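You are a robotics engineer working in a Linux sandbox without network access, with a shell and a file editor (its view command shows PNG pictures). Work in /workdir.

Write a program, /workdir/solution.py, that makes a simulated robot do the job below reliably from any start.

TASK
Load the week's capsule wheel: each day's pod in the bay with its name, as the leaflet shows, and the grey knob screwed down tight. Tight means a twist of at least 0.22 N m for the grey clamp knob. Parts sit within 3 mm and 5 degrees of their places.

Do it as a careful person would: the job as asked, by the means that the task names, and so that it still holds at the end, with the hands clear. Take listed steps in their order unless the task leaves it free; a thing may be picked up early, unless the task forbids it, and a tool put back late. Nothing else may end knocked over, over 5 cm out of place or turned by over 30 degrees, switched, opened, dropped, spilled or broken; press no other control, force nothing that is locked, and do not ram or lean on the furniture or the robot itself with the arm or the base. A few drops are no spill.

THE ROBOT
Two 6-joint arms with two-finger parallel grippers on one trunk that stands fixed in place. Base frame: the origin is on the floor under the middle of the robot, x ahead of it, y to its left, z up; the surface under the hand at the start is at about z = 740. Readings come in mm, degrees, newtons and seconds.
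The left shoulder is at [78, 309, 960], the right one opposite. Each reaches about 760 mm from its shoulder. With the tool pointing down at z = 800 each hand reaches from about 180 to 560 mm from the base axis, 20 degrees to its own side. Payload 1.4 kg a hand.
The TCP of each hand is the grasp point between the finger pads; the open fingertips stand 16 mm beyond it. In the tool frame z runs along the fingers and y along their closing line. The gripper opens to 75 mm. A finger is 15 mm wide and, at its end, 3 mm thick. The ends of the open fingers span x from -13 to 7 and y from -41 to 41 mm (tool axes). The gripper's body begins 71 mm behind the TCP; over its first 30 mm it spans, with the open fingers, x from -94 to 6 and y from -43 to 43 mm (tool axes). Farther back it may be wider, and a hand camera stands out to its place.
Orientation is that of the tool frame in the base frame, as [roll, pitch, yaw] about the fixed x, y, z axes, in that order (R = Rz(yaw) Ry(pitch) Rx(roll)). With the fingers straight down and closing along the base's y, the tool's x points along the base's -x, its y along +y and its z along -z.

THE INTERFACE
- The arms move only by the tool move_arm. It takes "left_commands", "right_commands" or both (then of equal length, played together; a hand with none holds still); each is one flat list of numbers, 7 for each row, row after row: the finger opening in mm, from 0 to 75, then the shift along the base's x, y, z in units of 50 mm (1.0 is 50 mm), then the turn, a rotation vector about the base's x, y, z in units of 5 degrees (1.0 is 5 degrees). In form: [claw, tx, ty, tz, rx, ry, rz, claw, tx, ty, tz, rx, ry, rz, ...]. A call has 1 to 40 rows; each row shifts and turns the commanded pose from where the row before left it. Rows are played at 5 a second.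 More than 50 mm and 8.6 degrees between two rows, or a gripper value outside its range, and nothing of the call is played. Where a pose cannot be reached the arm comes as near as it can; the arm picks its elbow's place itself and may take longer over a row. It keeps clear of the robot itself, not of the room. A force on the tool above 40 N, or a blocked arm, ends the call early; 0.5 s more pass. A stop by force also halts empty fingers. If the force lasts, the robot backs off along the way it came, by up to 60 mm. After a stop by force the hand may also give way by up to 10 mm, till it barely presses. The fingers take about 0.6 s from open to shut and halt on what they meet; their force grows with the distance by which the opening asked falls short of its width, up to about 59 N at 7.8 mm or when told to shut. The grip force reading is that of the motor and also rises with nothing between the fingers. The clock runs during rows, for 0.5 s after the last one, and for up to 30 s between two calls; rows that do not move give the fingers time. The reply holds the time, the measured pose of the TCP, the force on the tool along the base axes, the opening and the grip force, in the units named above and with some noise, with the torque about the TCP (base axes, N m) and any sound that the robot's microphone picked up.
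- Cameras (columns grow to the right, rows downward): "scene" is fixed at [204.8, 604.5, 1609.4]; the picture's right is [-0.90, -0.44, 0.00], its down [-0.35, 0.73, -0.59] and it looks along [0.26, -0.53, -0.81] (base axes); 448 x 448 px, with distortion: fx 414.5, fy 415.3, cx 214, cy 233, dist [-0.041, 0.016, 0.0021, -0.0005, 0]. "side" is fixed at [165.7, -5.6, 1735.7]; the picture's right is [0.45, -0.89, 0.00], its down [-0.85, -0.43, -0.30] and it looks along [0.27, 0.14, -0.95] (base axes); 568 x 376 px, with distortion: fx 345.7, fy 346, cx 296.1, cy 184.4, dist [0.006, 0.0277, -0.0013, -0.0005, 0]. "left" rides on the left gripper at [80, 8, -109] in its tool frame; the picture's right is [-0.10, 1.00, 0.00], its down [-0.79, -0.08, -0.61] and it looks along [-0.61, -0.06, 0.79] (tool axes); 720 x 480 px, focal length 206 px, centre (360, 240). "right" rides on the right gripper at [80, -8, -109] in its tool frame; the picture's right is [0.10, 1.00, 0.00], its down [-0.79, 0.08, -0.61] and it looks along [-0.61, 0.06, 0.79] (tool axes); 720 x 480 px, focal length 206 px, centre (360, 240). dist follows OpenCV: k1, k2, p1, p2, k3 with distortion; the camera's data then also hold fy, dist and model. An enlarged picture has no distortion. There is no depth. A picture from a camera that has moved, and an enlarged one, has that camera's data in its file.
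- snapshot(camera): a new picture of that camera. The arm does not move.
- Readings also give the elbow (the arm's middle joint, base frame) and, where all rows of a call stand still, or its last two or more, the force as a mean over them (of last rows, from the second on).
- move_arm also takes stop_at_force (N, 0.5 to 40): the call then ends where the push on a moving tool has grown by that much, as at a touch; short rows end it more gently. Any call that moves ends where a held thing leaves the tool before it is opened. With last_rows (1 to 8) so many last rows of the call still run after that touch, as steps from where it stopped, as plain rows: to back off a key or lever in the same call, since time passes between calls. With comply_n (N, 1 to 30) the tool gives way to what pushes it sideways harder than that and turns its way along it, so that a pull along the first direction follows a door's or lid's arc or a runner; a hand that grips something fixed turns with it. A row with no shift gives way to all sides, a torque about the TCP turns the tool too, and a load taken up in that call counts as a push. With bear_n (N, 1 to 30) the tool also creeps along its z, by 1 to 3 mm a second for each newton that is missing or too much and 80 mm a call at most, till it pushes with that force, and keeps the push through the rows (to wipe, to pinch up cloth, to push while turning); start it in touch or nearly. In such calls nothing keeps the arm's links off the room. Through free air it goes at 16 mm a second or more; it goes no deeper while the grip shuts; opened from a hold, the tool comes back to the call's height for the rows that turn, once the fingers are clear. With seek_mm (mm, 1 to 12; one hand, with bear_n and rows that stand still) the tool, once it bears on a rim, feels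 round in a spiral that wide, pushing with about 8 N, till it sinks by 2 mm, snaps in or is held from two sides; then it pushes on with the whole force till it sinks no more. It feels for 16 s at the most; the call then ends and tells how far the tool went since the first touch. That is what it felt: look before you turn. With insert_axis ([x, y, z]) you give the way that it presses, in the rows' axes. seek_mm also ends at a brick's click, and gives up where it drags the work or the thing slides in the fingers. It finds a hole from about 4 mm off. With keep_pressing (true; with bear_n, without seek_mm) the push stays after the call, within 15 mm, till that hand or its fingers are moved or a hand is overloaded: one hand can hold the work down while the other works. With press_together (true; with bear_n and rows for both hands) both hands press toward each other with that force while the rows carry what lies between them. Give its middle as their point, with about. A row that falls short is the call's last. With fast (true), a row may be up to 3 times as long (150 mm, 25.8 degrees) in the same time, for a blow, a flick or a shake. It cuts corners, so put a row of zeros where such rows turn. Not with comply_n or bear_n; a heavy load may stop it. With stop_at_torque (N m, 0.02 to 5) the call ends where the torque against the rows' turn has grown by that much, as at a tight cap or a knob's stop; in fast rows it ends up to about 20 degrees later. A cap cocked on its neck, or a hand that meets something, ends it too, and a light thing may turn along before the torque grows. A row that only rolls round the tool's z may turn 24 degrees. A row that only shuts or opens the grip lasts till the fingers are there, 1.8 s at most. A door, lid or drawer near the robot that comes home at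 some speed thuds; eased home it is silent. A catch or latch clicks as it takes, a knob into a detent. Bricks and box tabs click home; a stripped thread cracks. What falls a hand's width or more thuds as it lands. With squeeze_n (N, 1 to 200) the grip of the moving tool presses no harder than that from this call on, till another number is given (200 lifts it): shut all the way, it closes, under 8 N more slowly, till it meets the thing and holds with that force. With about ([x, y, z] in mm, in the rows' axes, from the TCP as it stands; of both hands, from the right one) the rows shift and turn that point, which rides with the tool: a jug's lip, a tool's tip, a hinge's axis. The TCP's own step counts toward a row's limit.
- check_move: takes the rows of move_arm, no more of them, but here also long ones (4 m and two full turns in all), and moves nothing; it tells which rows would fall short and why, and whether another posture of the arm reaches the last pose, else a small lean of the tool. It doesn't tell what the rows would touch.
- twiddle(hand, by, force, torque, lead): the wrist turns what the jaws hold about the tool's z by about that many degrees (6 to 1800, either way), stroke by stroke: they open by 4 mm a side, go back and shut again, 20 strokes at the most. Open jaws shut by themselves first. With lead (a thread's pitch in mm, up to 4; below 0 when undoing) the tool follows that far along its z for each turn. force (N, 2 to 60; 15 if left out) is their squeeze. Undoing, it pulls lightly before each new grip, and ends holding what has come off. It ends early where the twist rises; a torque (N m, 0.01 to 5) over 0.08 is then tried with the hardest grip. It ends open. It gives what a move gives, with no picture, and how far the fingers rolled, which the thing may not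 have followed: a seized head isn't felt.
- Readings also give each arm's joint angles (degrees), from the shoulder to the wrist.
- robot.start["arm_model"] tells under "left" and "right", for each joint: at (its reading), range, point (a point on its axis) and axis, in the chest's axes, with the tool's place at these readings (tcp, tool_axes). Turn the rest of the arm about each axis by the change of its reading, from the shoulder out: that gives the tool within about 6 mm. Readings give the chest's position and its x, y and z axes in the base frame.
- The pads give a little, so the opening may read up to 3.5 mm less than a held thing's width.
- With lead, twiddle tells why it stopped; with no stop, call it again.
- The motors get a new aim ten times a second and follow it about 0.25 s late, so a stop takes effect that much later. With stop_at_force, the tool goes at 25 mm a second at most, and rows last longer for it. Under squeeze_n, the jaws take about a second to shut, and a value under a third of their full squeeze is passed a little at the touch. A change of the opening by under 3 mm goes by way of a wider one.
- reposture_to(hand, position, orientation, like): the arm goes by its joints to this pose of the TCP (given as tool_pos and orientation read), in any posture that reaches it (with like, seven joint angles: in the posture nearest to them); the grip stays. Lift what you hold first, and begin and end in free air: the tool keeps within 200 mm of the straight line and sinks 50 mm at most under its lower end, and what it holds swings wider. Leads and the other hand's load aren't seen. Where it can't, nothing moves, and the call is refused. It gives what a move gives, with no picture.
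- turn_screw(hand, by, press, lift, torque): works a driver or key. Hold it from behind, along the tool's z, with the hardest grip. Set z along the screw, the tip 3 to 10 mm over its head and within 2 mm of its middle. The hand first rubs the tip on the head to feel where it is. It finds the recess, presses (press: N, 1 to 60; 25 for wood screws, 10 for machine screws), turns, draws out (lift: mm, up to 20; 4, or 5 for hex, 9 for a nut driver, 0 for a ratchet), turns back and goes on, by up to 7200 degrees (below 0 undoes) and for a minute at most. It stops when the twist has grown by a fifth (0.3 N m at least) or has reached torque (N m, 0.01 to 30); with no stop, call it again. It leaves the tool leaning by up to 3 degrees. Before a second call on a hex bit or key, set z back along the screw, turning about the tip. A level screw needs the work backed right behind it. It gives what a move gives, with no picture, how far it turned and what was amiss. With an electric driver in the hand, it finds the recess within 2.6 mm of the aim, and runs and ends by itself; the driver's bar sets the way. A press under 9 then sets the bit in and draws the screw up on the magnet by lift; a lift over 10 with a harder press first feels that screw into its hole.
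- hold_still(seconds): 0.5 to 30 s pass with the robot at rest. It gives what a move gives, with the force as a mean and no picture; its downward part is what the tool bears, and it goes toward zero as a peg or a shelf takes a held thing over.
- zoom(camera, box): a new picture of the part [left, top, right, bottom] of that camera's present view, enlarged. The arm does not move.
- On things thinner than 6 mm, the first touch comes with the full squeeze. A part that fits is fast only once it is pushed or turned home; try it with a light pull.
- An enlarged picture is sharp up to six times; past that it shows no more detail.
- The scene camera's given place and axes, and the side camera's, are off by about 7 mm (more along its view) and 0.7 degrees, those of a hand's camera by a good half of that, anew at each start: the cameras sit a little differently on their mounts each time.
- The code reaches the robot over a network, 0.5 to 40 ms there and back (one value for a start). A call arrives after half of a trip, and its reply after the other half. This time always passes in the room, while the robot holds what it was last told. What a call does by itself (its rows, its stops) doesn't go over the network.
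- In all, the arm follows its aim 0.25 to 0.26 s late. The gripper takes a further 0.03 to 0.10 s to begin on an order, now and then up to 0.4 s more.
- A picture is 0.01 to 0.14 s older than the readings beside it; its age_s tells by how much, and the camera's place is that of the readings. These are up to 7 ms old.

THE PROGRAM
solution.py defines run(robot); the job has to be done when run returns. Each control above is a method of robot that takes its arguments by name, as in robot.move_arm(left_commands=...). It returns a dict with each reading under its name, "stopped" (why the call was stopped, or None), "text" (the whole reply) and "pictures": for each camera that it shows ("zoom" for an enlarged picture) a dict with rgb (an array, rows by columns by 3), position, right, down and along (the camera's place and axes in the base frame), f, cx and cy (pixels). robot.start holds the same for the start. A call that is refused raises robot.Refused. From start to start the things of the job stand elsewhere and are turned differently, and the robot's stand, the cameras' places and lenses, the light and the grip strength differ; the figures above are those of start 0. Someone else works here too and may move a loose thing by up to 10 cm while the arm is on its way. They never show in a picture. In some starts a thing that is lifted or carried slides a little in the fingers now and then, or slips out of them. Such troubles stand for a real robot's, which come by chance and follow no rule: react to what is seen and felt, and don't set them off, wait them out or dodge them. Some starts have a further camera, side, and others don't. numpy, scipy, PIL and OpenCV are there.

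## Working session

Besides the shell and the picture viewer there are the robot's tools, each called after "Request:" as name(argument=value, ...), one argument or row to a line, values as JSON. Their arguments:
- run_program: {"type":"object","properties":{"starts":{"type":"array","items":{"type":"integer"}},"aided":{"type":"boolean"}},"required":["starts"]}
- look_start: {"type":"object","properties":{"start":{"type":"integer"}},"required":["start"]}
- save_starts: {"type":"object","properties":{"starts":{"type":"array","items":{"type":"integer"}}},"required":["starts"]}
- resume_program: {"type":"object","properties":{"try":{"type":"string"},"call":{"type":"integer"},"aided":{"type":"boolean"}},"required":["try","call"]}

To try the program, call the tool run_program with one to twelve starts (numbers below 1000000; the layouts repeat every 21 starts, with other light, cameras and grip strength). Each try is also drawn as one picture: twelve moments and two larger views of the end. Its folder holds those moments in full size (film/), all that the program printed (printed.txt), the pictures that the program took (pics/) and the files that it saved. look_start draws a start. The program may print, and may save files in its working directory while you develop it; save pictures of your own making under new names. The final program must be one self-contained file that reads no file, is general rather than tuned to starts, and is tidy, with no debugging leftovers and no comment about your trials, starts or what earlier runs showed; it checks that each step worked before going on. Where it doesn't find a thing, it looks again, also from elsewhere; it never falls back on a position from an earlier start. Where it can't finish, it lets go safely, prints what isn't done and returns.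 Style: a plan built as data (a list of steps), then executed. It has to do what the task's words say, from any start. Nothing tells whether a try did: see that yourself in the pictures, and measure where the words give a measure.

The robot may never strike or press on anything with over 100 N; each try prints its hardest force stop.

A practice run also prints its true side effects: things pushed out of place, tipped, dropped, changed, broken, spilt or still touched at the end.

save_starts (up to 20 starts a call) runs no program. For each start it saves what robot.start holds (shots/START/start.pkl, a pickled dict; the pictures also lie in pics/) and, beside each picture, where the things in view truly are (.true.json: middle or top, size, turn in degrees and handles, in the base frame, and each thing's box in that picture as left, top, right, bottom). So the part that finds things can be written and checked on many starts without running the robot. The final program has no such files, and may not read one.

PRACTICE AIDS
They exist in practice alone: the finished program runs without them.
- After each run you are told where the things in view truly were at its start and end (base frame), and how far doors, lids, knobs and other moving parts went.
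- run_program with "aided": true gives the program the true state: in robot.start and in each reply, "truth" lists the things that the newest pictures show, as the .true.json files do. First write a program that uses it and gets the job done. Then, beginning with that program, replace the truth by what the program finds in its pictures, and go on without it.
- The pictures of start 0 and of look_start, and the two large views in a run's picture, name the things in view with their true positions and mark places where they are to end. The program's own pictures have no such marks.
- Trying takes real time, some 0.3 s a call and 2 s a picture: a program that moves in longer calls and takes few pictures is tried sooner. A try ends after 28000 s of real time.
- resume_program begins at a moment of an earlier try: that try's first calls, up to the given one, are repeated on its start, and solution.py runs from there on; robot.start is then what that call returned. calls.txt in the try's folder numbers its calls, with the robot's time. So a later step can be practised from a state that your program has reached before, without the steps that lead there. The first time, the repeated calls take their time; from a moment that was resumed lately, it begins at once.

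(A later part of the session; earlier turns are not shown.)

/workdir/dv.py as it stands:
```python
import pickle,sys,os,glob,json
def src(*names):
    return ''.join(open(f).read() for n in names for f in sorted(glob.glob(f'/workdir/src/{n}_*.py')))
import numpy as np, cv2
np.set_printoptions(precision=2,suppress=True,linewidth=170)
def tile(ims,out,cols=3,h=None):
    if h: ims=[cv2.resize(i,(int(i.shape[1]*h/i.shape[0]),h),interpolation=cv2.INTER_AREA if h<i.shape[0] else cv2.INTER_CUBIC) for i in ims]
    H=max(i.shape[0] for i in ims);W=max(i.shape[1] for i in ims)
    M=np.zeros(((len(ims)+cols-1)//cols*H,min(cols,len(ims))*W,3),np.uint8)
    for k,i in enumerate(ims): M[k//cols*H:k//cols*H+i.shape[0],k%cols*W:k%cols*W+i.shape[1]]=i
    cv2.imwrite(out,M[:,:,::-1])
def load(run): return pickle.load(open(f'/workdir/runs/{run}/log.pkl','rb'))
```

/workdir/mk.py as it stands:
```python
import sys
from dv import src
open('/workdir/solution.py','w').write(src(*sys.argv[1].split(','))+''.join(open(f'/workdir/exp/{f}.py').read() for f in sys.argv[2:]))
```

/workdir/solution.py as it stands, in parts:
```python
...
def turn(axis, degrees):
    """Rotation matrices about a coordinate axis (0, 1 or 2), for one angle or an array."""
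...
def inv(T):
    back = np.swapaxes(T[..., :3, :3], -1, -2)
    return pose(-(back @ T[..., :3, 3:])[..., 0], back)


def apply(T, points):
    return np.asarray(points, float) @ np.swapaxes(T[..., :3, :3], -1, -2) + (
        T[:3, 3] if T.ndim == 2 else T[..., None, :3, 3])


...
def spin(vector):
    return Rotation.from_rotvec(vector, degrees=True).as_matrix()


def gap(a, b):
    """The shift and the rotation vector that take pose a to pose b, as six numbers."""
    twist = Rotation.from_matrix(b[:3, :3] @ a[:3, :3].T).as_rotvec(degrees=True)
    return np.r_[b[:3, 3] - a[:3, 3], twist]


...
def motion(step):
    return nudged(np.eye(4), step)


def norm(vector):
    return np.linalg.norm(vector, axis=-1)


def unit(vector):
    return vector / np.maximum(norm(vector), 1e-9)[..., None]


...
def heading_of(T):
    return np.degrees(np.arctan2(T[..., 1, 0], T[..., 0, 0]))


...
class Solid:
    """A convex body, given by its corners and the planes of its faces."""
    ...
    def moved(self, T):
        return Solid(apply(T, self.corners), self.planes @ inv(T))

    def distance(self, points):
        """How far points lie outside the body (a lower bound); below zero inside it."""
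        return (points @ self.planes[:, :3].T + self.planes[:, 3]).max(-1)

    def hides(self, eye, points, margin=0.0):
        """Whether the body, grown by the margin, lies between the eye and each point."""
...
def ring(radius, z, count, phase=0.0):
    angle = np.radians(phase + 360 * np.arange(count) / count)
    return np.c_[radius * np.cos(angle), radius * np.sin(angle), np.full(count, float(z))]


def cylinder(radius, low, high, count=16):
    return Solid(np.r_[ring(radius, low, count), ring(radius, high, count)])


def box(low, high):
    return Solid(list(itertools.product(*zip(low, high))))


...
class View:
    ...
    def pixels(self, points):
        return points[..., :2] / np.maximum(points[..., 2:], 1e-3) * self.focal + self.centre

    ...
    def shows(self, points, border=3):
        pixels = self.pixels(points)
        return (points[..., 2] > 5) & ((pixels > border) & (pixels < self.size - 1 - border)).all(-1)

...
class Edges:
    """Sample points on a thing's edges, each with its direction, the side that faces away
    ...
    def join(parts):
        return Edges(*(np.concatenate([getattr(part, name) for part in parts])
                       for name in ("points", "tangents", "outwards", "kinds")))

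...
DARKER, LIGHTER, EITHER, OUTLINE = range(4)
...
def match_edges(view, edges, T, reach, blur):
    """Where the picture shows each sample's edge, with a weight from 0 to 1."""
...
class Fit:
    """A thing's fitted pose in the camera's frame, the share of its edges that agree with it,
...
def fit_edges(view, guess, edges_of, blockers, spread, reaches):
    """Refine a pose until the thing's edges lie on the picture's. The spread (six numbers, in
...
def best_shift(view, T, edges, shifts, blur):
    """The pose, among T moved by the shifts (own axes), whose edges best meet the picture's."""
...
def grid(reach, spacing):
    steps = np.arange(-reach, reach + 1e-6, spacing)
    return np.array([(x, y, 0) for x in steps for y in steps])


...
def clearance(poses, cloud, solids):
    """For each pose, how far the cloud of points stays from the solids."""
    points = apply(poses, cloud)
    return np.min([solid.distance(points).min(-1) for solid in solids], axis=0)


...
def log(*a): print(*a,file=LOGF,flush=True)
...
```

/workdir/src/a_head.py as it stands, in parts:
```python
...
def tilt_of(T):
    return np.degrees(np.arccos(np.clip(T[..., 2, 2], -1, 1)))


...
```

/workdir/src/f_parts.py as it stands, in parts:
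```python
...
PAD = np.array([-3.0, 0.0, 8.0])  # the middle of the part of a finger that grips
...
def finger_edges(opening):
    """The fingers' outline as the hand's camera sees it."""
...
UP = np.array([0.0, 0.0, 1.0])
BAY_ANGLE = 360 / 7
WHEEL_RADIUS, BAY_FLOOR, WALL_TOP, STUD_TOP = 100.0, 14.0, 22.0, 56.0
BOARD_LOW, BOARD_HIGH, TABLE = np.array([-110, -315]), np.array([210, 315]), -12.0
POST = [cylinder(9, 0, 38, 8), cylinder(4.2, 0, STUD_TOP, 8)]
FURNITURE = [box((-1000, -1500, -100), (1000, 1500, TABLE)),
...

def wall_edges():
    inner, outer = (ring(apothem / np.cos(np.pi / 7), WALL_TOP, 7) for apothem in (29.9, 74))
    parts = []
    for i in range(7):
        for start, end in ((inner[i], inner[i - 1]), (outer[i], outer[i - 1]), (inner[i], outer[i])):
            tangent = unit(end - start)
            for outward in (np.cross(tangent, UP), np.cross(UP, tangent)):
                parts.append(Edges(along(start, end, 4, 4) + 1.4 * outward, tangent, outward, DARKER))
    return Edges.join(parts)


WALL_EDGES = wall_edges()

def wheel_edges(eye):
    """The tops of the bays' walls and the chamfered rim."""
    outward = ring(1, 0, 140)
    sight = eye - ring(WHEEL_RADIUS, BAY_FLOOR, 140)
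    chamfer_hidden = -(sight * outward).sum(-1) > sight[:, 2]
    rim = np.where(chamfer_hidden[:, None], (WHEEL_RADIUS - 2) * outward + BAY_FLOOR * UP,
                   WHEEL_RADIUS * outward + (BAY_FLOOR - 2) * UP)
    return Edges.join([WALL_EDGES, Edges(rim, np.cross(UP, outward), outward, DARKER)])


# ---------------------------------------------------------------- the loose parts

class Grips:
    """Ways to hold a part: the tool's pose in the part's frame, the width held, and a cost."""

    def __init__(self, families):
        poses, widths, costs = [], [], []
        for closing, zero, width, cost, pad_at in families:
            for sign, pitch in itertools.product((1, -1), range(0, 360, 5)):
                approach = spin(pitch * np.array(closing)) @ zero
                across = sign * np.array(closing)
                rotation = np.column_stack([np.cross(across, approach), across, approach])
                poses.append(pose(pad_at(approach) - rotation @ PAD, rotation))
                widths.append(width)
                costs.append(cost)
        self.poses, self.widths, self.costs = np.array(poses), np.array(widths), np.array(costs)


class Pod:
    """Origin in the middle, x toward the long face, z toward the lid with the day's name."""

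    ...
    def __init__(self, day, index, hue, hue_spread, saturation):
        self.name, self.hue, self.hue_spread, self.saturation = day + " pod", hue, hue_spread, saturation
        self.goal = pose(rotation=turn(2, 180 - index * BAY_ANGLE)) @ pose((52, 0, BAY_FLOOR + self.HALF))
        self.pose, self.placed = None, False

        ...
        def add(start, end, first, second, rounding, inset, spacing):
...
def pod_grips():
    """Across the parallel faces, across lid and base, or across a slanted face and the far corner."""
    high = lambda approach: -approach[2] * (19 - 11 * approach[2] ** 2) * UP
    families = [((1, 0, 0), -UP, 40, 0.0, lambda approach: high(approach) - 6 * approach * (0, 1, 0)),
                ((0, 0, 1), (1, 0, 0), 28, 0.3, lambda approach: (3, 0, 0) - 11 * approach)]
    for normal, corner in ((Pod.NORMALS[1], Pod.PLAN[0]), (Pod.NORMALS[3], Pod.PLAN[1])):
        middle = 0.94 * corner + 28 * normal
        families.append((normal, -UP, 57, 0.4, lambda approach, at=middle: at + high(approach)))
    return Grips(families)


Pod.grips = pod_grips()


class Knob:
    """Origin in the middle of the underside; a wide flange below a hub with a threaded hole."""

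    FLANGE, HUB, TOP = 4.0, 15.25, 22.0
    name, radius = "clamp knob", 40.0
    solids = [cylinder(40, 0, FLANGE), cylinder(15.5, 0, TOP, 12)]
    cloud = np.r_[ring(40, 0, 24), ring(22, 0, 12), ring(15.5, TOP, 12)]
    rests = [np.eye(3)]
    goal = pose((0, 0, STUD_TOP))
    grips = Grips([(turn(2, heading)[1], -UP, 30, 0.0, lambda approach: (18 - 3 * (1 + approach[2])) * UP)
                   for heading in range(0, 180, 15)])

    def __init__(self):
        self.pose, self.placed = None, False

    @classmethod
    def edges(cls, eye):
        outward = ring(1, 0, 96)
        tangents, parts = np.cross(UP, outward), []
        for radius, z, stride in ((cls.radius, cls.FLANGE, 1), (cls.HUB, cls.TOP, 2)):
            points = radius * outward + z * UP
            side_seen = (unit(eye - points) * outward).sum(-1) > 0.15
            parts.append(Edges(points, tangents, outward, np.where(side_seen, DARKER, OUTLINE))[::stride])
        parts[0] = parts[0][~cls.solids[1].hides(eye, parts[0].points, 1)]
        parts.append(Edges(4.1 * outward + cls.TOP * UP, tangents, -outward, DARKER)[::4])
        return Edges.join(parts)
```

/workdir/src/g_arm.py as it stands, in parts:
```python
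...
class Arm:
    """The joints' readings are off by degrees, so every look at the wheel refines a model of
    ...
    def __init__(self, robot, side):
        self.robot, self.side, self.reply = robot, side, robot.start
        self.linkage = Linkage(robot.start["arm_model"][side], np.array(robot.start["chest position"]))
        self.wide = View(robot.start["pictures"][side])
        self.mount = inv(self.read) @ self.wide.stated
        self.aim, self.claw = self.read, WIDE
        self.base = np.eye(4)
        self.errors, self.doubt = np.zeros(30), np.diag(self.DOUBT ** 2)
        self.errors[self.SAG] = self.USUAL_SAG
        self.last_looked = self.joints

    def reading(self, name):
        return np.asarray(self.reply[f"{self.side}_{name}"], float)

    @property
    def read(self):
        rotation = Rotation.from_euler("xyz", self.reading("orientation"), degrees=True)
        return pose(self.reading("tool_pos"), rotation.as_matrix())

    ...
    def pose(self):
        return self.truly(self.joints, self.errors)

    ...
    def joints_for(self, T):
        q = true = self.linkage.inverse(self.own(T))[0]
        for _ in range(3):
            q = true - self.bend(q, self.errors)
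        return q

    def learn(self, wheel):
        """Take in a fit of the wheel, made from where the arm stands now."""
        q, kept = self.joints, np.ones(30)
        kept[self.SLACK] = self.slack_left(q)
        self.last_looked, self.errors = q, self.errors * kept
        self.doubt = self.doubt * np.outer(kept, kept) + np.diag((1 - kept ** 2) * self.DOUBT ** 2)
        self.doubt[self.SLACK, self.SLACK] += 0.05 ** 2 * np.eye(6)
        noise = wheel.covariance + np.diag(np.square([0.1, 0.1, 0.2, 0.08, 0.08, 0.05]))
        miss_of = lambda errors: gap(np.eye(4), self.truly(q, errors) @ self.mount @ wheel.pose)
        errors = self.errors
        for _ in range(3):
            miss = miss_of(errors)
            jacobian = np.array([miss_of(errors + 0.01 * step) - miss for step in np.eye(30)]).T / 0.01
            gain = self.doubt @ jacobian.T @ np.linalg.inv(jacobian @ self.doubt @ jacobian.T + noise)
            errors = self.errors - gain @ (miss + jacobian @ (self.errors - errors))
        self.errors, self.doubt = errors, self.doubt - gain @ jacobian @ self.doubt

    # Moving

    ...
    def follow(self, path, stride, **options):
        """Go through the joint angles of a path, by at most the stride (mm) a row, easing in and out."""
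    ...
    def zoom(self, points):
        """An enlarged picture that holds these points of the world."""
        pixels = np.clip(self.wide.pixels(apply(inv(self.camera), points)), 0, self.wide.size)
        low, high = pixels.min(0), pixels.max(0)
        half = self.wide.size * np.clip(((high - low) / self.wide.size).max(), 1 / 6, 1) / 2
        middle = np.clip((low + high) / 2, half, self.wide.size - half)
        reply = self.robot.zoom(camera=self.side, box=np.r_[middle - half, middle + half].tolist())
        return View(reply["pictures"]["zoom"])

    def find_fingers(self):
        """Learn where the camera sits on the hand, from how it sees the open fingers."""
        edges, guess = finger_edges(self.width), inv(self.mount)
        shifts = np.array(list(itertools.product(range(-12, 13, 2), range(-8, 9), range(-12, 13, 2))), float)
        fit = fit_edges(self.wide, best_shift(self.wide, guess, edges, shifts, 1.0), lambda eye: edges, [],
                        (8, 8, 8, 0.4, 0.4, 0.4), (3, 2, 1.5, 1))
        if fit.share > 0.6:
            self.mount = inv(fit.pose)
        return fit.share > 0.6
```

```bash
cd /workdir; cp -r src src_old; python - <<'E'
import re
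p='src/f_parts.py'; s=open(p).read()
a=s.index('POST = ['); b=s.index('def wall_edges')
s=s[:a]+'''TABLE_HEIGHT = 740.0  # over the floor
POST = [cylinder(9, 0, 38, 8), cylinder(4.2, 0, STUD_TOP, 8)]
WHEEL = [cylinder(WHEEL_RADIUS + 1, 0, BAY_FLOOR), Solid(np.r_[ring(84, 0, 7), ring(84, WALL_TOP, 7)]), *POST]
SURFACES = [box((-1000, -1500, -100), (1000, 1500, TABLE)), box((*BOARD_LOW, TABLE), (*BOARD_HIGH, 0))]
PIN = cylinder(5, 0, 6, 6).moved(pose((70, 170, 0)))
LEAFLET = Solid([(x, y, z) for y in (-330, 330) for x, z in ((222, TABLE), (700, TABLE), (400, 330))])
RED_DOTS = np.array([turn(2, 180 + angle) @ (89.5, 0, BAY_FLOOR) for angle in (-16.5, 16.5)])


'''+s[b:]
a=s.index('def wheel_edges'); b=s.index('# ---------------------------------------------------------------- the loose parts')
s=s[:a]+'''def rim_edges(eye):
    outward = ring(1, 0, 140)
    sight = eye - ring(WHEEL_RADIUS, BAY_FLOOR, 140)
    chamfer_hidden = -(sight * outward).sum(-1) > sight[:, 2]
    rim = np.where(chamfer_hidden[:, None], (WHEEL_RADIUS - 2) * outward + BAY_FLOOR * UP,
                   WHEEL_RADIUS * outward + (BAY_FLOOR - 2) * UP)
    return Edges(rim, np.cross(UP, outward), outward, DARKER)


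def wheel_edges(eye):
    return Edges.join([WALL_EDGES, rim_edges(eye)])


'''+s[b:]
s=s.replace('''        self.name, self.hue, self.hue_spread, self.saturation = day + " pod", hue, hue_spread, saturation
''','''        self.name, self.hue, self.hue_spread, self.saturation = day + " pod", hue, hue_spread, saturation
''')
s=s.replace('''class Grips:
    """Ways to hold a part: the tool's pose in the part's frame, the width held, and a cost."""

    def __init__(self, families):
        poses, widths, costs = [], [], []
        for closing, zero, width, cost, pad_at in families:
            for sign, pitch in itertools.product((1, -1), range(0, 360, 5)):
                approach = spin(pitch * np.array(closing)) @ zero
                across = sign * np.array(closing)
                rotation = np.column_stack([np.cross(across, approach), across, approach])
                poses.append(pose(pad_at(approach) - rotation @ PAD, rotation))
                widths.append(width)
                costs.append(cost)
        self.poses, self.widths, self.costs = np.array(poses), np.array(widths), np.array(costs)
''','''class Grips:
    """Ways to hold a part: the tool's pose in the part's frame, the width held, and a cost."""

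    def __init__(self, poses, widths, costs):
        self.poses, self.widths, self.costs = np.array(poses), np.array(widths), np.array(costs)

    @classmethod
    def around(cls, families):
        """For each closing line, the hand coming from every side, either way round."""
        grips = []
        for closing, zero, width, cost, pad_at in families:
            for sign, pitch in itertools.product((1, -1), range(0, 360, 5)):
                approach = spin(pitch * np.array(closing)) @ zero
                across = sign * np.array(closing)
                rotation = np.column_stack([np.cross(across, approach), across, approach])
                grips.append((pose(pad_at(approach) - rotation @ PAD, rotation), width, cost))
        return cls(*zip(*grips))
''').replace('return Grips(families)','return Grips.around(families)').replace('''    grips = Grips([(turn(2, heading)[1], -UP, 30, 0.0, lambda approach: (18 - 3 * (1 + approach[2])) * UP)
                   for heading in range(0, 180, 15)])''','''    grips = Grips.around([(turn(2, heading)[1], -UP, 30, 0.0, lambda approach: (15 - 3 * approach[2]) * UP)
                          for heading in range(0, 180, 15)])''')
open(p,'w').write(s)

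p='src/g_arm.py'; s=open(p).read()
s=s.replace('''        self.base = np.eye(4)
''','''        self.base = pose((TABLE - TABLE_HEIGHT) * UP)
''')
s=s.replace('''        self.last_looked = self.joints

''','''        self.last_looked = self.joints
        self.white, self.knows_mount = np.ones(3), False
        self.find_fingers(self.wide)

''',1)
s=s.replace('''    def learn(self, wheel):''','''    def rebase(self, wheel):
        """Start anew from a wheel that was found at this pose in what was the world so far."""
        self.base = inv(wheel) @ motion(self.errors[self.BASE]) @ self.base
        self.errors[self.BASE] = 0
        self.doubt[self.BASE, self.BASE] += np.diag(np.square([40, 40, 0, 0, 0, 6]))

    def learn(self, wheel):''')
s=s.replace('''        errors = self.errors
        for _ in range(3):
            miss = miss_of(errors)
            jacobian = np.array([miss_of(errors + 0.01 * step) - miss for step in np.eye(30)]).T / 0.01
            gain = self.doubt @ jacobian.T @ np.linalg.inv(jacobian @ self.doubt @ jacobian.T + noise)
''','''        errors = self.errors
        for _ in range(3):
            miss = miss_of(errors)
            jacobian = np.array([miss_of(errors + 0.01 * step) - miss for step in np.eye(30)]).T / 0.01
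            expected = jacobian @ self.doubt @ jacobian.T + noise
            if errors is self.errors and miss @ np.linalg.solve(expected, miss) > 30:  # the wheel has slid
                self.doubt[self.BASE, self.BASE] += np.diag(np.square(miss * (1, 1, 0, 0, 0, 1)))
            gain = self.doubt @ jacobian.T @ np.linalg.inv(jacobian @ self.doubt @ jacobian.T + noise)
''')
a=s.index('    def find_fingers')
s=s[:a]+'''    def find_fingers(self, view):
        """Learn where the camera sits on the hand, from how it sees the open fingers."""
        edges, guess = finger_edges(self.width), inv(self.mount)
        shifts = np.array(list(itertools.product(range(-12, 13, 2), range(-8, 9), range(-12, 13, 2))), float)
        fit = fit_edges(view, best_shift(view, guess, edges, shifts, 1.0), lambda eye: edges, [],
                        (8, 8, 8, 0.4, 0.4, 0.4), (3, 2, 1.5, 1))
        if fit.share > 0.6:
            self.mount, self.knows_mount = inv(fit.pose), True


'''
s=s.replace('''        pixels = np.clip(self.wide.pixels(apply(inv(self.camera), points)), 0, self.wide.size)''','''        pixels = np.clip(self.wide.pixels(apply(inv(self.camera), points)), 0, self.wide.size)''')
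open(p,'w').write(s)
E
cat > src/i_find.py <<'E'
# ---------------------------------------------------------------- finding things in a picture

REACHES = (4, 3, 2, 1.5, 1.2)
FAR_REACHES = (8, 6, *REACHES)
WORK_ZONE = np.array([(200, -650), (830, 750)])  # in the robot's base frame


def find_discs(view, camera, blockers, frame, radii, count):
    """The spots of the work zone that best show a round outline; the frame places the zone."""
    cell = min(radii) / 20
    spots = apply(frame, np.stack(np.meshgrid(*(np.arange(*span, cell) for span in WORK_ZONE.T), 0), -1)[:, :, 0])
    points = apply(inv(camera), spots)
    light = cv2.GaussianBlur(np.log(view.colours(view.pixels(points)) + 25), (0, 0), 1.0)
    slope = np.gradient(light, axis=1) + 1j * np.gradient(light, axis=0)
    field = (slope ** 2).sum(-1) / ((np.abs(slope) ** 2).sum(-1) + 0.02 ** 2) * view.shows(points)
    offset = np.add.outer(1j * np.arange(-32, 33), np.arange(-32, 33))
    scores = []
    for radius in radii:
        band = np.exp(-(np.abs(offset) - radius / cell) ** 2 / 2)
        kernel = band / band.sum() * np.exp(2j * np.angle(offset))
        scores.append(cv2.filter2D(field.real, -1, kernel.real) + cv2.filter2D(field.imag, -1, kernel.imag))
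    score = np.max(scores, axis=0)
    peaks = np.argwhere((score == cv2.dilate(score, np.ones((21, 21)))) & (score > 0.15))
    peaks = [tuple(peak) for peak in sorted(peaks, key=lambda peak: -score[tuple(peak)])]
    return [spots[peak] for peak in peaks
            if not any(solid.hides(np.zeros(3), points[peak]) for solid, _ in blockers)][:count]


def track(view, guess, edges_of, blockers, spread, reach):
    """Fit a thing's edges after searching sideways for them, up to the reach."""
    edges = edges_of(inv(guess)[:3, 3]).seen(view, guess, blockers)
    if len(edges.points) < 24:
        return Fit(guess)
    start = best_shift(view, guess, edges[::2], grid(reach, reach / 22), reach / 30)
    return fit_edges(view, start, edges_of, blockers, spread, FAR_REACHES)


def turn_wheel(view, T, blockers):
    """Turn a fit of the wheel's rim till the walls match and the red dots mark Monday."""
    def wall_score(yaw):
        turned = T @ pose(rotation=turn(2, yaw))
        edges = WALL_EDGES.seen(view, turned, blockers)
        return match_edges(view, edges, turned, 1.5, 0.4)[2].sum() if len(edges.points) else 0

    def redness(turned):
        colours = view.colours(view.pixels(apply(turned, RED_DOTS)))
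        return (colours[:, 0] / (colours[:, 1:].max(1) + 10)).sum()

    T = T @ pose(rotation=turn(2, max(np.arange(0, BAY_ANGLE, 1.5), key=wall_score)))
    T = fit_edges(view, T, wheel_edges, blockers, (20, 20, 20, 8, 8, 8), REACHES).pose
    bays = T @ pose(rotation=turn(2, BAY_ANGLE * np.arange(7)))
    scores = np.array([redness(bay) for bay in bays])
    return bays[scores.argmax()] if scores.max() > np.sort(scores)[-2] + 0.3 else None


def white_of(view, wheel):
    """The camera's colour cast, from the white rim of the wheel."""
    points = apply(wheel, ring(84, BAY_FLOOR, 70))
    colours = view.colours(view.pixels(points[view.shows(points)]))
    colours = colours[(colours.max(1) < 250) & (colours.min(1) > 0.55 * colours.max(1))]
    if len(colours) < 10:
        return np.ones(3)
    white = np.median(colours[colours.sum(1) >= np.median(colours.sum(1))], axis=0)
    return white / white.max()


def tinted(pod, colours, white, strictness=1.0):
    """Which pixels of a picture have the pod's colour."""
    hue, saturation, value = cv2.split(cv2.cvtColor(colours / np.float32(255 * white), cv2.COLOR_RGB2HSV))
    return ((np.abs((hue - pod.hue + 180) % 360 - 180) < pod.hue_spread)
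            & (saturation > strictness * pod.saturation) & (value > 0.1))


class Blob:
    """The outline of a patch of colour, measured in mm as if it lay just above the board."""

    def __init__(self, view, camera, hull):
        rays = view.rays(hull)
        self.axes = Rotation.align_vectors([unit(rays.min(0) + rays.max(0))], [UP])[0].as_matrix()
        sight = camera[:3, :3] @ self.axes[:, 2]
        self.distance = (10 - camera[2, 3]) / min(sight[2], -0.05)
        self.spot = camera[:3, 3] + self.distance * sight
        self.outline = (rays @ self.axes)[:, :2] / (rays @ self.axes)[:, 2:] * self.distance
        self.misfit = abs(np.log((cv2.contourArea(np.float32(self.outline)) + 1) / 2300))


def pod_blobs(view, camera, white, pod):
    """The patches that have the pod's colour and about its size, the likeliest first."""
    smooth, blobs = cv2.GaussianBlur(view.rgb, (0, 0), 0.8), []
    brush = np.ones((1 + 2 * int(view.focal / 400),) * 2, np.uint8)
    for strictness in (0.8, 1.0, 1.2, 1.45):
        mask = cv2.morphologyEx(np.uint8(tinted(pod, smooth, white, strictness)), cv2.MORPH_OPEN, brush)
        contours = cv2.findContours(mask, cv2.RETR_EXTERNAL, cv2.CHAIN_APPROX_SIMPLE)[0]
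        blobs += [Blob(view, camera, cv2.convexHull(contour)[:, 0]) for contour in contours
                  if cv2.contourArea(contour) > 12]
    return sorted((blob for blob in blobs if blob.misfit < 1.3), key=lambda blob: blob.misfit)


def pod_attitudes():
    """The ways a pod may lie, each with how unusual it is."""
    rotations, oddities = [], []
    for rest, tilts in zip(Pod.rests[::2], ((0, 10, 20, 30, 45), (0, 15), (0, 15))):
        for tilt in tilts:
            for way in np.arange(0, 360, 30 if tilt > 15 else 45) if tilt else [0]:
                rotations.append(turn(2, np.arange(0, 360, 5)) @ turn(2, way) @ turn(1, tilt) @ turn(2, -way) @ rest)
                oddities += 72 * [0.15 * (tilt > 0) + 0.15 * (tilt > 30) + 0.15 * (rest[2, 2] < 0.5)]
    return np.concatenate(rotations), np.array(oddities)


ATTITUDES, ODDITIES = pod_attitudes()
POD_CORE = np.array([(x, side * y, z) for x, y in ((18.3, 29.8), (-18.3, 12.1))
                     for side in (1, -1) for z in (12.3, -12.3)])  # the pod less its rounding


def pod_guesses(blob, camera, count):
    """Distinct poses (camera frame) in which a pod is as wide as the blob in every direction."""
    ways = ring(1, 0, 36)[:, :2]
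    rotations = blob.axes.T @ camera[:3, :3].T @ ATTITUDES
    corners = POD_CORE @ rotations.transpose(0, 2, 1)
    models = ((corners[..., :2] / (1 + corners[..., 2:] / blob.distance)) @ ways.T).max(1) + 1.7
    seen = (blob.outline @ ways.T).max(0)
    centred = np.eye(36) - ways @ ways.T / 18
    shapes, shape = models @ centred, seen @ centred
    scales = (shapes @ shape / (shapes ** 2).sum(1))[:, None]
    costs = norm(shape - scales * shapes) / 6 + ODDITIES + 3 * np.abs(np.log(scales[:, 0]))
    middles = np.c_[(seen - scales * models) @ ways / 18, np.full(len(scales), blob.distance)] / scales
    poses, guesses = pose(middles @ blob.axes.T, blob.axes @ rotations), []
    for T in poses[np.argsort(costs)[:400]]:
        if len(guesses) < count and all(norm(gap(T, other)[3:]) > 22 for other in guesses):
            guesses.append(T)
    return guesses


def face_colours(view, T, blockers):
    """Colours on the lid or the base of a pod, whichever faces the camera, where a name would be."""
    height = np.sign(inv(T)[2, 3]) * Pod.HALF
    points = apply(T, [(x, y, height) for x in np.linspace(-12, 16, 15) for y in np.linspace(-1, 1, 15) * (18 + 0.45 * x)])
    keep = view.shows(points)
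    for solid, margin in blockers:
        keep &= ~solid.hides(np.zeros(3), points, margin)
    return view.colours(view.pixels(points[keep])) if keep.sum() > 40 else None


def lid_up(T, colours):
    """The pod's outline is the same either way up; the white name tells the lid from the base."""
    low, high = np.percentile(colours.min(1), (25, 93))
    named = high - low > 0.15 * (high + 20)
    return T if named == (inv(T)[2, 3] > 0) else T @ pose(rotation=turn(0, 180))


E
cat > src/j_scene.py <<'E'
# ---------------------------------------------------------------- what is known of the table

class Scene:
    def __init__(self):
        self.pods = [Pod(day, index, *colour) for index, (day, *colour) in enumerate(WEEK)]
        self.knob = Knob()
        self.parts = [*self.pods, self.knob]
        self.board = np.eye(4)

    def solids(self, without=None):
        return [solid.moved(part.pose) for part in self.parts
                if part is not without and part.pose is not None for solid in part.solids]

    def obstacles(self, without=None):
        """The table and the board, then all that stands on them."""
        return [solid.moved(self.board) for solid in (*SURFACES, PIN, LEAFLET)] + WHEEL + self.solids(without)

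    def blockers(self, arm, without=None, wheel=POST):
        camera = inv(arm.camera)
        return arm.blockers() + [(solid.moved(camera), 1.5) for solid in wheel + self.solids(without)]

    # The wheel

    def see_wheel(self, arm):
        """Look at the wheel where it is expected, and calibrate the arm by it."""
        guess, blockers = inv(arm.camera), self.blockers(arm)
        if len(rim_edges(arm.camera[:3, 3]).seen(arm.wide, guess, blockers).points) < 45:
            return False
        view, spread = arm.zoom(ring(WHEEL_RADIUS + 15, 10, 12)), (20, 20, 20, 8, 8, 8)
        fit = fit_edges(view, guess, wheel_edges, blockers, spread, REACHES)
        if fit.share < 0.85:
            fit = max(fit, track(view, guess, wheel_edges, blockers, spread, 36), key=lambda fit: fit.share)
        if fit.share > 0.7:
            arm.learn(fit)
        return fit.share > 0.7

    def find_wheel(self, arm):
        """Search all that the arm sees for the wheel; returns where it stood in the world so far."""
        zone = pose(arm.base[:3, 3] * (1, 1, 0) + BAY_FLOOR * UP, arm.base[:3, :3])
        for spot in find_discs(arm.snapshot(), arm.camera, arm.blockers(), zone, (88, 100, 113), 4):
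            view, blockers = arm.zoom(ring(WHEEL_RADIUS + 30, 0, 12) + spot), arm.blockers()
            rim = track(view, inv(arm.camera) @ pose(spot * (1, 1, 0)), rim_edges, blockers, (40, 40, 40, 5, 5, 0.01), 30)
            T = turn_wheel(view, rim.pose, blockers) if rim.share > 0.4 else None
            if T is None:
                continue
            blockers += [(solid.moved(T @ part.pose), 1.5) for part in self.parts if part.placed for solid in part.solids]
            fit = fit_edges(view, T, wheel_edges, blockers, (20, 20, 20, 8, 8, 8), REACHES)
            if fit.share > 0.55:
                found = arm.camera @ fit.pose
                found = pose(found[:3, 3] * (1, 1, 0), turn(2, heading_of(found)))
                arm.rebase(found)
                arm.learn(fit)
                arm.white = white_of(view, fit.pose)
                return found

    # The loose parts

    def fit_pod(self, arm, view, pod, spot, known):
        camera, blockers = arm.camera, self.blockers(arm, pod, WHEEL)
        blobs = [blob for blob in pod_blobs(view, camera, arm.white, pod) if norm(blob.spot - spot) < 60]
        guesses = [] if known is None else [inv(camera) @ known]
        for blob, count in zip(blobs, (4, 2, 1)):
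            guesses += pod_guesses(blob, camera, count)
        fits = [fit_edges(view, guess, Pod.edges, blockers, (10, 10, 10, 6, 6, 6), REACHES) for guess in guesses]
        for fit in sorted(fits, key=lambda fit: -fit.share * fit.count ** 0.25):
            colours = face_colours(view, fit.pose, blockers)
            if fit.share > 0.65 and colours is not None and tinted(pod, colours[None], arm.white, 0.6).mean() > 0.4:
                return camera @ lid_up(fit.pose, colours)

    def fit_knob(self, arm, view, spot, known):
        guess = pose(spot) if known is None else known
        fit = track(view, inv(arm.camera) @ guess, Knob.edges, self.blockers(arm, self.knob, []),
                    (15, 15, 15, 6, 6, 0.01), 22)
        return arm.camera @ fit.pose if fit.share > 0.6 else None

    def inspect(self, arm, part, spot, known=None):
        """Enlarge a spot and measure the part's pose there, if it is there."""
        view = arm.zoom(np.r_[ring(60, -10, 8), ring(60, 20, 8)] + spot)
        if part is self.knob:
            return self.fit_knob(arm, view, spot, known)
        return self.fit_pod(arm, view, part, spot, known)

    def grounded(self, arm, part, T):
        """From afar the distance is the least certain: slide T along the line of sight till it rests."""
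        sight = T[:3, 3] - arm.camera[:3, 3]
        slides = np.linspace(-0.08, 0.08, 81)
        poses = pose(T[:3, 3] + slides[:, None] * sight, T[:3, :3])
        obstacles = self.obstacles(part)
        touching = clearance(poses, part.cloud, obstacles[:2]) < 0
        if touching.any() and not touching[0]:
            return poses[touching.argmax()]
        return T if clearance(T[None], part.cloud, obstacles)[0] < 8 and not touching[0] else None

    def candidates(self, arm, view, part):
        """The spots of a wide view that may hold the part, the likeliest first."""
        if part is self.knob:
            zone = pose(arm.base[:3, 3] * (1, 1, 0), arm.base[:3, :3])
            spots = find_discs(view, arm.camera, arm.blockers(), zone, (38.5, 41), 8)
        else:
            spots = [blob.spot for blob in pod_blobs(view, arm.camera, arm.white, part)]
        chosen = []
        for spot in spots:
            own = apply(inv(arm.base), spot)[:2]
            if ((WORK_ZONE[0] < own) & (own < WORK_ZONE[1])).all() and all(norm(spot - other) > 25 for other in chosen) \
                    and LEAFLET.distance(apply(inv(self.board), spot)) > -10:
                chosen.append(spot)
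        return chosen[:4]

    def search(self, arms, parts):
        """Locate the parts from where the arms stand; returns those that were not found."""
        views, missing = [arm.snapshot() for arm in arms], []
        for part in parts:
            sightings = [(rank + norm(spot - arm.camera[:3, 3]) / 400, arm, spot) for arm, view in zip(arms, views)
                         for rank, spot in enumerate(self.candidates(arm, view, part))]
            part.pose = None
            for _, arm, spot in sorted(sightings, key=lambda sighting: sighting[0]):
                T = self.inspect(arm, part, spot)
                part.pose = None if T is None else self.grounded(arm, part, T)
                if part.pose is not None:
                    break
            else:
                missing.append(part)
        return missing


E
python - <<'E'
p='/workdir/src/f_parts.py'; s=open(p).read()
s=s.replace('''Pod.grips = pod_grips()
''','''Pod.grips = pod_grips()
WEEK = [  # each day's hue, how far that may stray, and its least saturation
    ("Monday", 3, 14, 0.45), ("Tuesday", 25, 10, 0.52), ("Wednesday", 50, 12, 0.5), ("Thursday", 130, 30, 0.3),
    ("Friday", 218, 14, 0.45), ("Saturday", 272, 24, 0.3), ("Sunday", 330, 19, 0.18)]
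''')
open(p,'w').write(s)
E
cat > exp/s1.py <<'E'
import pickle,time
np.set_printoptions(precision=2,suppress=True,linewidth=160)
DOWN=np.diag([-1.,1,-1])
def small(r): 
    r=dict(r); r['pictures']={k:dict(v,rgb=cv2.imencode('.png',np.ascontiguousarray(v['rgb']))[1]) for k,v in r.get('pictures',{}).items()}; return r
def run(robot):
    arms=[Arm(robot,h) for h in('left','right')]; out=dict(start=small(robot.start))
    for a,s in zip(arms,(1,-1)):
        a.follow([a.joints_for(a.base@pose((290,s*430,1040),turn(2,-s*35)@turn(1,-30)@DOWN))],38)
    sc=Scene(); zooms=[]
    Z=robot.zoom
    class R:
        Refused=robot.Refused
        def zoom(s,**k): r=Z(**k); zooms.append((k,small(r))); return r
        def snapshot(s,**k): return robot.snapshot(**k)
    for a in arms:
        out[a.side]=(small(a.reply),small(robot.snapshot(camera=a.side))); a.robot=R()
    try:
        for a in arms: print(a.side,a.knows_mount,sc.find_wheel(a) is not None,a.white)
        print('missing',[p.name for p in sc.search(arms,sc.parts)],len(zooms))
    finally:
        out['zooms']=zooms; pickle.dump(out,open('log.pkl','wb'))
E
python mk.py a,b,c,e,f,g,h,i,j s1; python -c "
import solution"
```

```text
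(no output)
```

Request:
run_program(
  starts=[0,19],
  aided=true,
)

```text
start 0: the program ran to its end; ended at 8 s after 20 calls; force stops 0; side effects: none; picture: runs/014_start0/film.png
truly, at the start (base frame, mm): red monday pod middle [415.0, -161.0, 754.0], turned -62.0 degrees; orange tuesday pod middle [590.0, 406.0, 766.0], turned 178.0 degrees; yellow wednesday pod middle [518.0, -131.0, 766.0], turned 98.0 degrees; green thursday pod middle [505.0, 464.0, 754.0], turned -176.0 degrees; blue friday pod middle [685.0, -127.0, 766.0], turned -76.0 degrees; purple saturday pod middle [409.0, 274.0, 754.0], turned -16.0 degrees; pink sunday pod middle [412.0, -30.0, 758.0], turned -3.0 degrees; grey clamp knob middle [583.0, 328.0, 763.0], turned 0.0 degrees; divider middle [565.0, -500.0, 774.0], turned 0.0 degrees; slotted block middle [565.0, -500.0, 750.0], turned 0.0 degrees
truly, at the end (base frame, mm): red monday pod middle [415.0, -161.0, 754.0], turned -62.0 degrees; orange tuesday pod middle [590.0, 406.0, 766.0], turned 178.0 degrees; yellow wednesday pod middle [518.0, -131.0, 766.0], turned 98.0 degrees; green thursday pod middle [505.0, 464.0, 754.0], turned -176.0 degrees; blue friday pod middle [685.0, -127.0, 766.0], turned -76.0 degrees; purple saturday pod middle [409.0, 274.0, 754.0], turned -16.0 degrees; pink sunday pod middle [412.0, -30.0, 758.0], turned -3.0 degrees; grey clamp knob middle [583.0, 328.0, 763.0], turned 0.0 degrees; divider middle [565.0, -500.0, 774.0], turned 0.0 degrees; slotted block middle [565.0, -500.0, 750.0], turned 0.0 degrees; cloth tray middle [325.0, -725.0, 762.0], turned -90.0 degrees
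left True True [1.   0.98 0.96]
right True True [1.   0.98 0.96]
missing [] 12

start 19: the program ran to its end; ended at 8 s after 27 calls; force stops 0; side effects: none; picture: runs/014_start19/film.png
truly, at the start (base frame, mm): red monday pod middle [605.0, -235.0, 754.0], turned -173.0 degrees; orange tuesday pod middle [482.0, 362.0, 766.0], turned 168.0 degrees; yellow wednesday pod middle [424.0, -51.0, 766.0], turned -18.0 degrees; green thursday pod middle [392.0, 282.0, 766.0], turned -170.0 degrees; blue friday pod middle [435.0, -129.0, 766.0], turned -173.0 degrees; purple saturday pod middle [354.0, 383.0, 760.0], turned -90.0 degrees; pink sunday pod middle [662.0, 0.0, 766.0], turned 36.0 degrees; grey clamp knob middle [668.0, 237.0, 763.0], turned -85.0 degrees; pod wheel middle [500.0, 110.0, 780.0], turned -90.0 degrees; dark work board middle [550.0, 110.0, 749.0], turned -90.0 degrees
truly, at the end (base frame, mm): red monday pod middle [605.0, -235.0, 754.0], turned -173.0 degrees; orange tuesday pod middle [482.0, 362.0, 766.0], turned 168.0 degrees; yellow wednesday pod middle [424.0, -51.0, 766.0], turned -18.0 degrees; green thursday pod middle [392.0, 282.0, 766.0], turned -170.0 degrees; blue friday pod middle [435.0, -129.0, 766.0], turned -173.0 degrees; purple saturday pod middle [354.0, 383.0, 760.0], turned -90.0 degrees; pink sunday pod middle [662.0, 0.0, 766.0], turned 36.0 degrees; grey clamp knob middle [668.0, 237.0, 763.0], turned -85.0 degrees; divider middle [515.0, -500.0, 774.0], turned 0.0 degrees; slotted block middle [515.0, -500.0, 750.0], turned 0.0 degrees; cloth tray middle [275.0, -725.0, 762.0], turned -90.0 degrees
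left True False [1. 1. 1.]
right True False [1. 1. 1.]
missing ['Monday pod', 'Wednesday pod', 'Friday pod', 'clamp knob'] 19
```

```bash
cd /workdir; ls runs/014_start19/pics | head -12; head -8 runs/014_start19/calls.txt | cut -c1-200; du -sh runs/014_start19/pics; df -h . | tail -1
```

```text
000_left.json
000_left.png
000_right.json
000_right.png
000_scene.json
000_scene.png
000_side.json
000_side.png
004_left.json
004_left.png
005_right.json
005_right.png
1 3.1 s move_arm
2 5.6 s move_arm
3 5.6 s snapshot
4 5.6 s snapshot
5 5.7 s snapshot
6 5.7 s zoom
7 6.0 s zoom
8 6.0 s zoom
12M	runs/014_start19/pics
/dev/vda        252G  1.7G   80G   3% /
```

```bash
cd /workdir; cat > exp/dev.py <<'E'

# ======== development harness (not part of the final program)
import pickle,time,traceback,os
np.set_printoptions(precision=1,suppress=True,linewidth=200)
LOGF=open('log.txt','w') if 'OFFLINE' not in globals() else None
NOW=[0,0]
def log(*a): print(f'[{NOW[0]} {NOW[1]:.0f}s]',*a,file=LOGF,flush=True)
def small(r):
    r=dict(r); r['pictures']={k:dict(v,rgb=cv2.imencode('.png',np.ascontiguousarray(v['rgb']),[cv2.IMWRITE_PNG_COMPRESSION,1])[1]) for k,v in r.get('pictures',{}).items()}; return r
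class Recorder:
    def __init__(s,robot):
        s.r=robot; s.start=robot.start; s.Refused=robot.Refused; s.f=open('rec.pkl','wb'); pickle.dump(('start',{},small(robot.start)),s.f)
    def __getattr__(s,name):
        def call(**k):
            r=getattr(s.r,name)(**k); pickle.dump((name,k,small(r)),s.f); s.f.flush(); NOW[0]+=1; NOW[1]=r.get('clock',NOW[1])
            if r.get('stopped'): log('STOPPED',r['stopped'])
            for l in r['text'].split('\n'):
                if 'sound' in l or 'hear' in l or 'microphone' in l: log('SOUND',l[:150])
            return r
        return call
def P(T): return 'None' if T is None else f'{T[:3,3]} h{heading_of(T):.1f} t{tilt_of(T):.1f}'
def show(x):
    if isinstance(x,np.ndarray): return P(x) if x.shape==(4,4) else str(x) if x.size<8 else ''
    if isinstance(x,Arm): return x.side
    if isinstance(x,(Pod,Knob)): return x.name[:3]
    if isinstance(x,Fit): return f'fit{x.share:.2f}/{x.count}'
    if isinstance(x,Transfer): return f'<{x.arm.side} g{x.grip} {"FINAL" if x.final else P(x.target)}>'
    if isinstance(x,(list,tuple)): return '['+','.join(map(show,x))+']' if len(x)<9 else ''
    if isinstance(x,float): return f'{x:.2f}'
    return str(x) if x is None or isinstance(x,(int,str,bool,np.bool_)) else ''
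def trace(cls,*names,before=False):
    for name in names:
        if not hasattr(cls,name): continue
        def wrap(f,name=name):
            def g(s,*a,**k):
                if before: log('>',name,*map(show,a))
                try: r=f(s,*a,**k)
                except Setback as e:
                    if not hasattr(e,'told'): log('SETBACK in',name,e); e.told=1
                    raise
                if not before: log('  ',name,*map(show,a),'->',show(r))
                return r
            return g
        setattr(cls,name,wrap(getattr(cls,name)))
_learn=Arm.learn
def learn(s,f): log('   learn',s.side,show(f),gap(np.eye(4),s.camera@f.pose)); _learn(s,f)
Arm.learn=learn
exec(open('/workdir/exp/traces.py').read()) if 'OFFLINE' in globals() else None
E
cat > exp/traces.py <<'E'
trace(Scene,'find_wheel','inspect','search')
E
cat > exp/tail.py <<'E'
_run=run
def run(robot):
    t0=time.process_time()
    try: _run(Recorder(robot))
    except Exception: log(traceback.format_exc()); raise
    finally: log('cpu',round(time.process_time()-t0))
E
cat > rp.py <<'E'
from dv import *
OFFLINE=True
exec(src(*'abcefghijklm')); exec(open('/workdir/exp/dev.py').read())
def big(r):
    r=dict(r); r['pictures']={k:dict(v,rgb=cv2.imdecode(v['rgb'],1)) for k,v in r.get('pictures',{}).items()}; return r
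def records(run):
    f=open(glob.glob(f'/workdir/runs/{run}*/rec.pkl')[0] if not os.path.exists(f'/workdir/runs/{run}') else f'/workdir/runs/{run}/rec.pkl','rb'); out=[]
    while True:
        try: out.append(pickle.load(f))
        except EOFError: return out
class End(BaseException): pass
class Replay:
    Refused=KeyError
    def __init__(s,rec,stop=None): s.rec=rec; s.i=0; s.start=big(rec[0][2]); s.stop=stop or len(rec); s.last=0
    def segment(s):
        j=s.last+1
        while j<len(s.rec) and s.rec[j][0] in('zoom','snapshot'): yield j; j+=1
    def give(s,j):
        s.i=j; NOW[:]=j,s.rec[j][2].get('clock',0)
        if j>=s.stop: raise End
        return big(s.rec[j][2])
    def snapshot(s,camera):
        js=[j for j in s.segment() if s.rec[j][0]=='snapshot' and s.rec[j][1]['camera']==camera]
        if not js: js=[j for j in range(s.last,0,-1) if s.rec[j][0]=='snapshot' and s.rec[j][1]['camera']==camera]; print('(old snapshot)')
        return s.give(next((j for j in js if j>s.i),js[0]))
    def zoom(s,camera,box):
        js=[j for j in s.segment() if s.rec[j][0]=='zoom' and s.rec[j][1]['camera']==camera]
        d=lambda j:np.abs(np.array(s.rec[j][1]['box'])-box).max()/(box[2]-box[0])
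        j=min(js,key=lambda j:d(j)+.01*(j<=s.i)) if js else None
        if j is not None and d(j)<.25: return s.give(j)
        print('(made-up zoom)'); r=s.snapshot(camera); p=dict(r['pictures'][camera]); k=720/(box[2]-box[0])
        p['rgb']=cv2.warpAffine(p['rgb'],np.array([[k,0,-k*box[0]+(k-1)/2],[0,k,-k*box[1]+(k-1)/2]]),(720,480),flags=cv2.INTER_CUBIC); p['f']*=k; p['cx']=(p['cx']-box[0])*k; p['cy']=(p['cy']-box[1])*k
        return dict(r,pictures={'zoom':p})
    def __getattr__(s,name):
        def call(**k):
            j=max([s.last,*s.segment()])+1
            if j>=len(s.rec): raise End
            s.last=j; return s.give(j)
        return call
FITS=[]
_fit=fit_edges
def fit_edges(view,guess,edges_of,blockers,*a):
    f=_fit(view,guess,edges_of,blockers,*a); FITS.append((NOW[0],view,f,edges_of,blockers,guess)); del FITS[:-60]; return f
def drawn(n,view,f,edges_of,blockers,guess=None):
    im=view.rgb.astype(np.uint8).copy(); E=edges_of(inv(f.pose)[:3,3]).seen(view,f.pose,blockers)
    for u in view.pixels(apply(f.pose,E.points)): cv2.circle(im,tuple(int(round(a*16)) for a in u),20,(0,255,255),-1,cv2.LINE_AA,4)
    cv2.putText(im,f'{n} {f.share:.2f}/{f.count}',(8,30),0,1,(255,0,255),2); return im
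def sheet(first=0,last=1e9,cols=3,h=320):
    best={}
    for e in FITS:
        if first<=e[0]<=last and (e[0] not in best or e[2].share>=best[e[0]][2].share): best[e[0]]=e
    tile([drawn(*e) for e in best.values()],'/workdir/v/a.png',cols,h)
def pics(rec,ns,cols=3,h=320): tile([list(big(rec[n][2])['pictures'].values())[0]['rgb'] for n in ns],'/workdir/v/a.png',cols,h)
E
cat > t1.py <<'E'
from rp import *
import rp
d=pickle.load(open('runs/014_start19/log.pkl','rb'))
rec=[('start',{},d['start']),('move_arm',{},d['right'][0]),('snapshot',dict(camera='left'),d['left'][1]),('snapshot',dict(camera='right'),d['right'][1])]+[('zoom',k,r) for k,r in d['zooms']]
R=Replay(rec); arms=[Arm(R,h) for h in('left','right')]; r=R.move_arm()
for a in arms: a.reply=r
sc=Scene()
for a in arms: sc.find_wheel(a)
ims=[big(rec[i][2])['pictures'][h]['rgb'] for i,h in((2,'left'),(3,'right'))]
tile(ims+[drawn(*e) for e in rp.FITS[2:9]],'v/a.png',3,400)
E
python t1.py
```

```text
[5 0s]    find_wheel left -> None
[11 0s]    find_wheel right -> None
```

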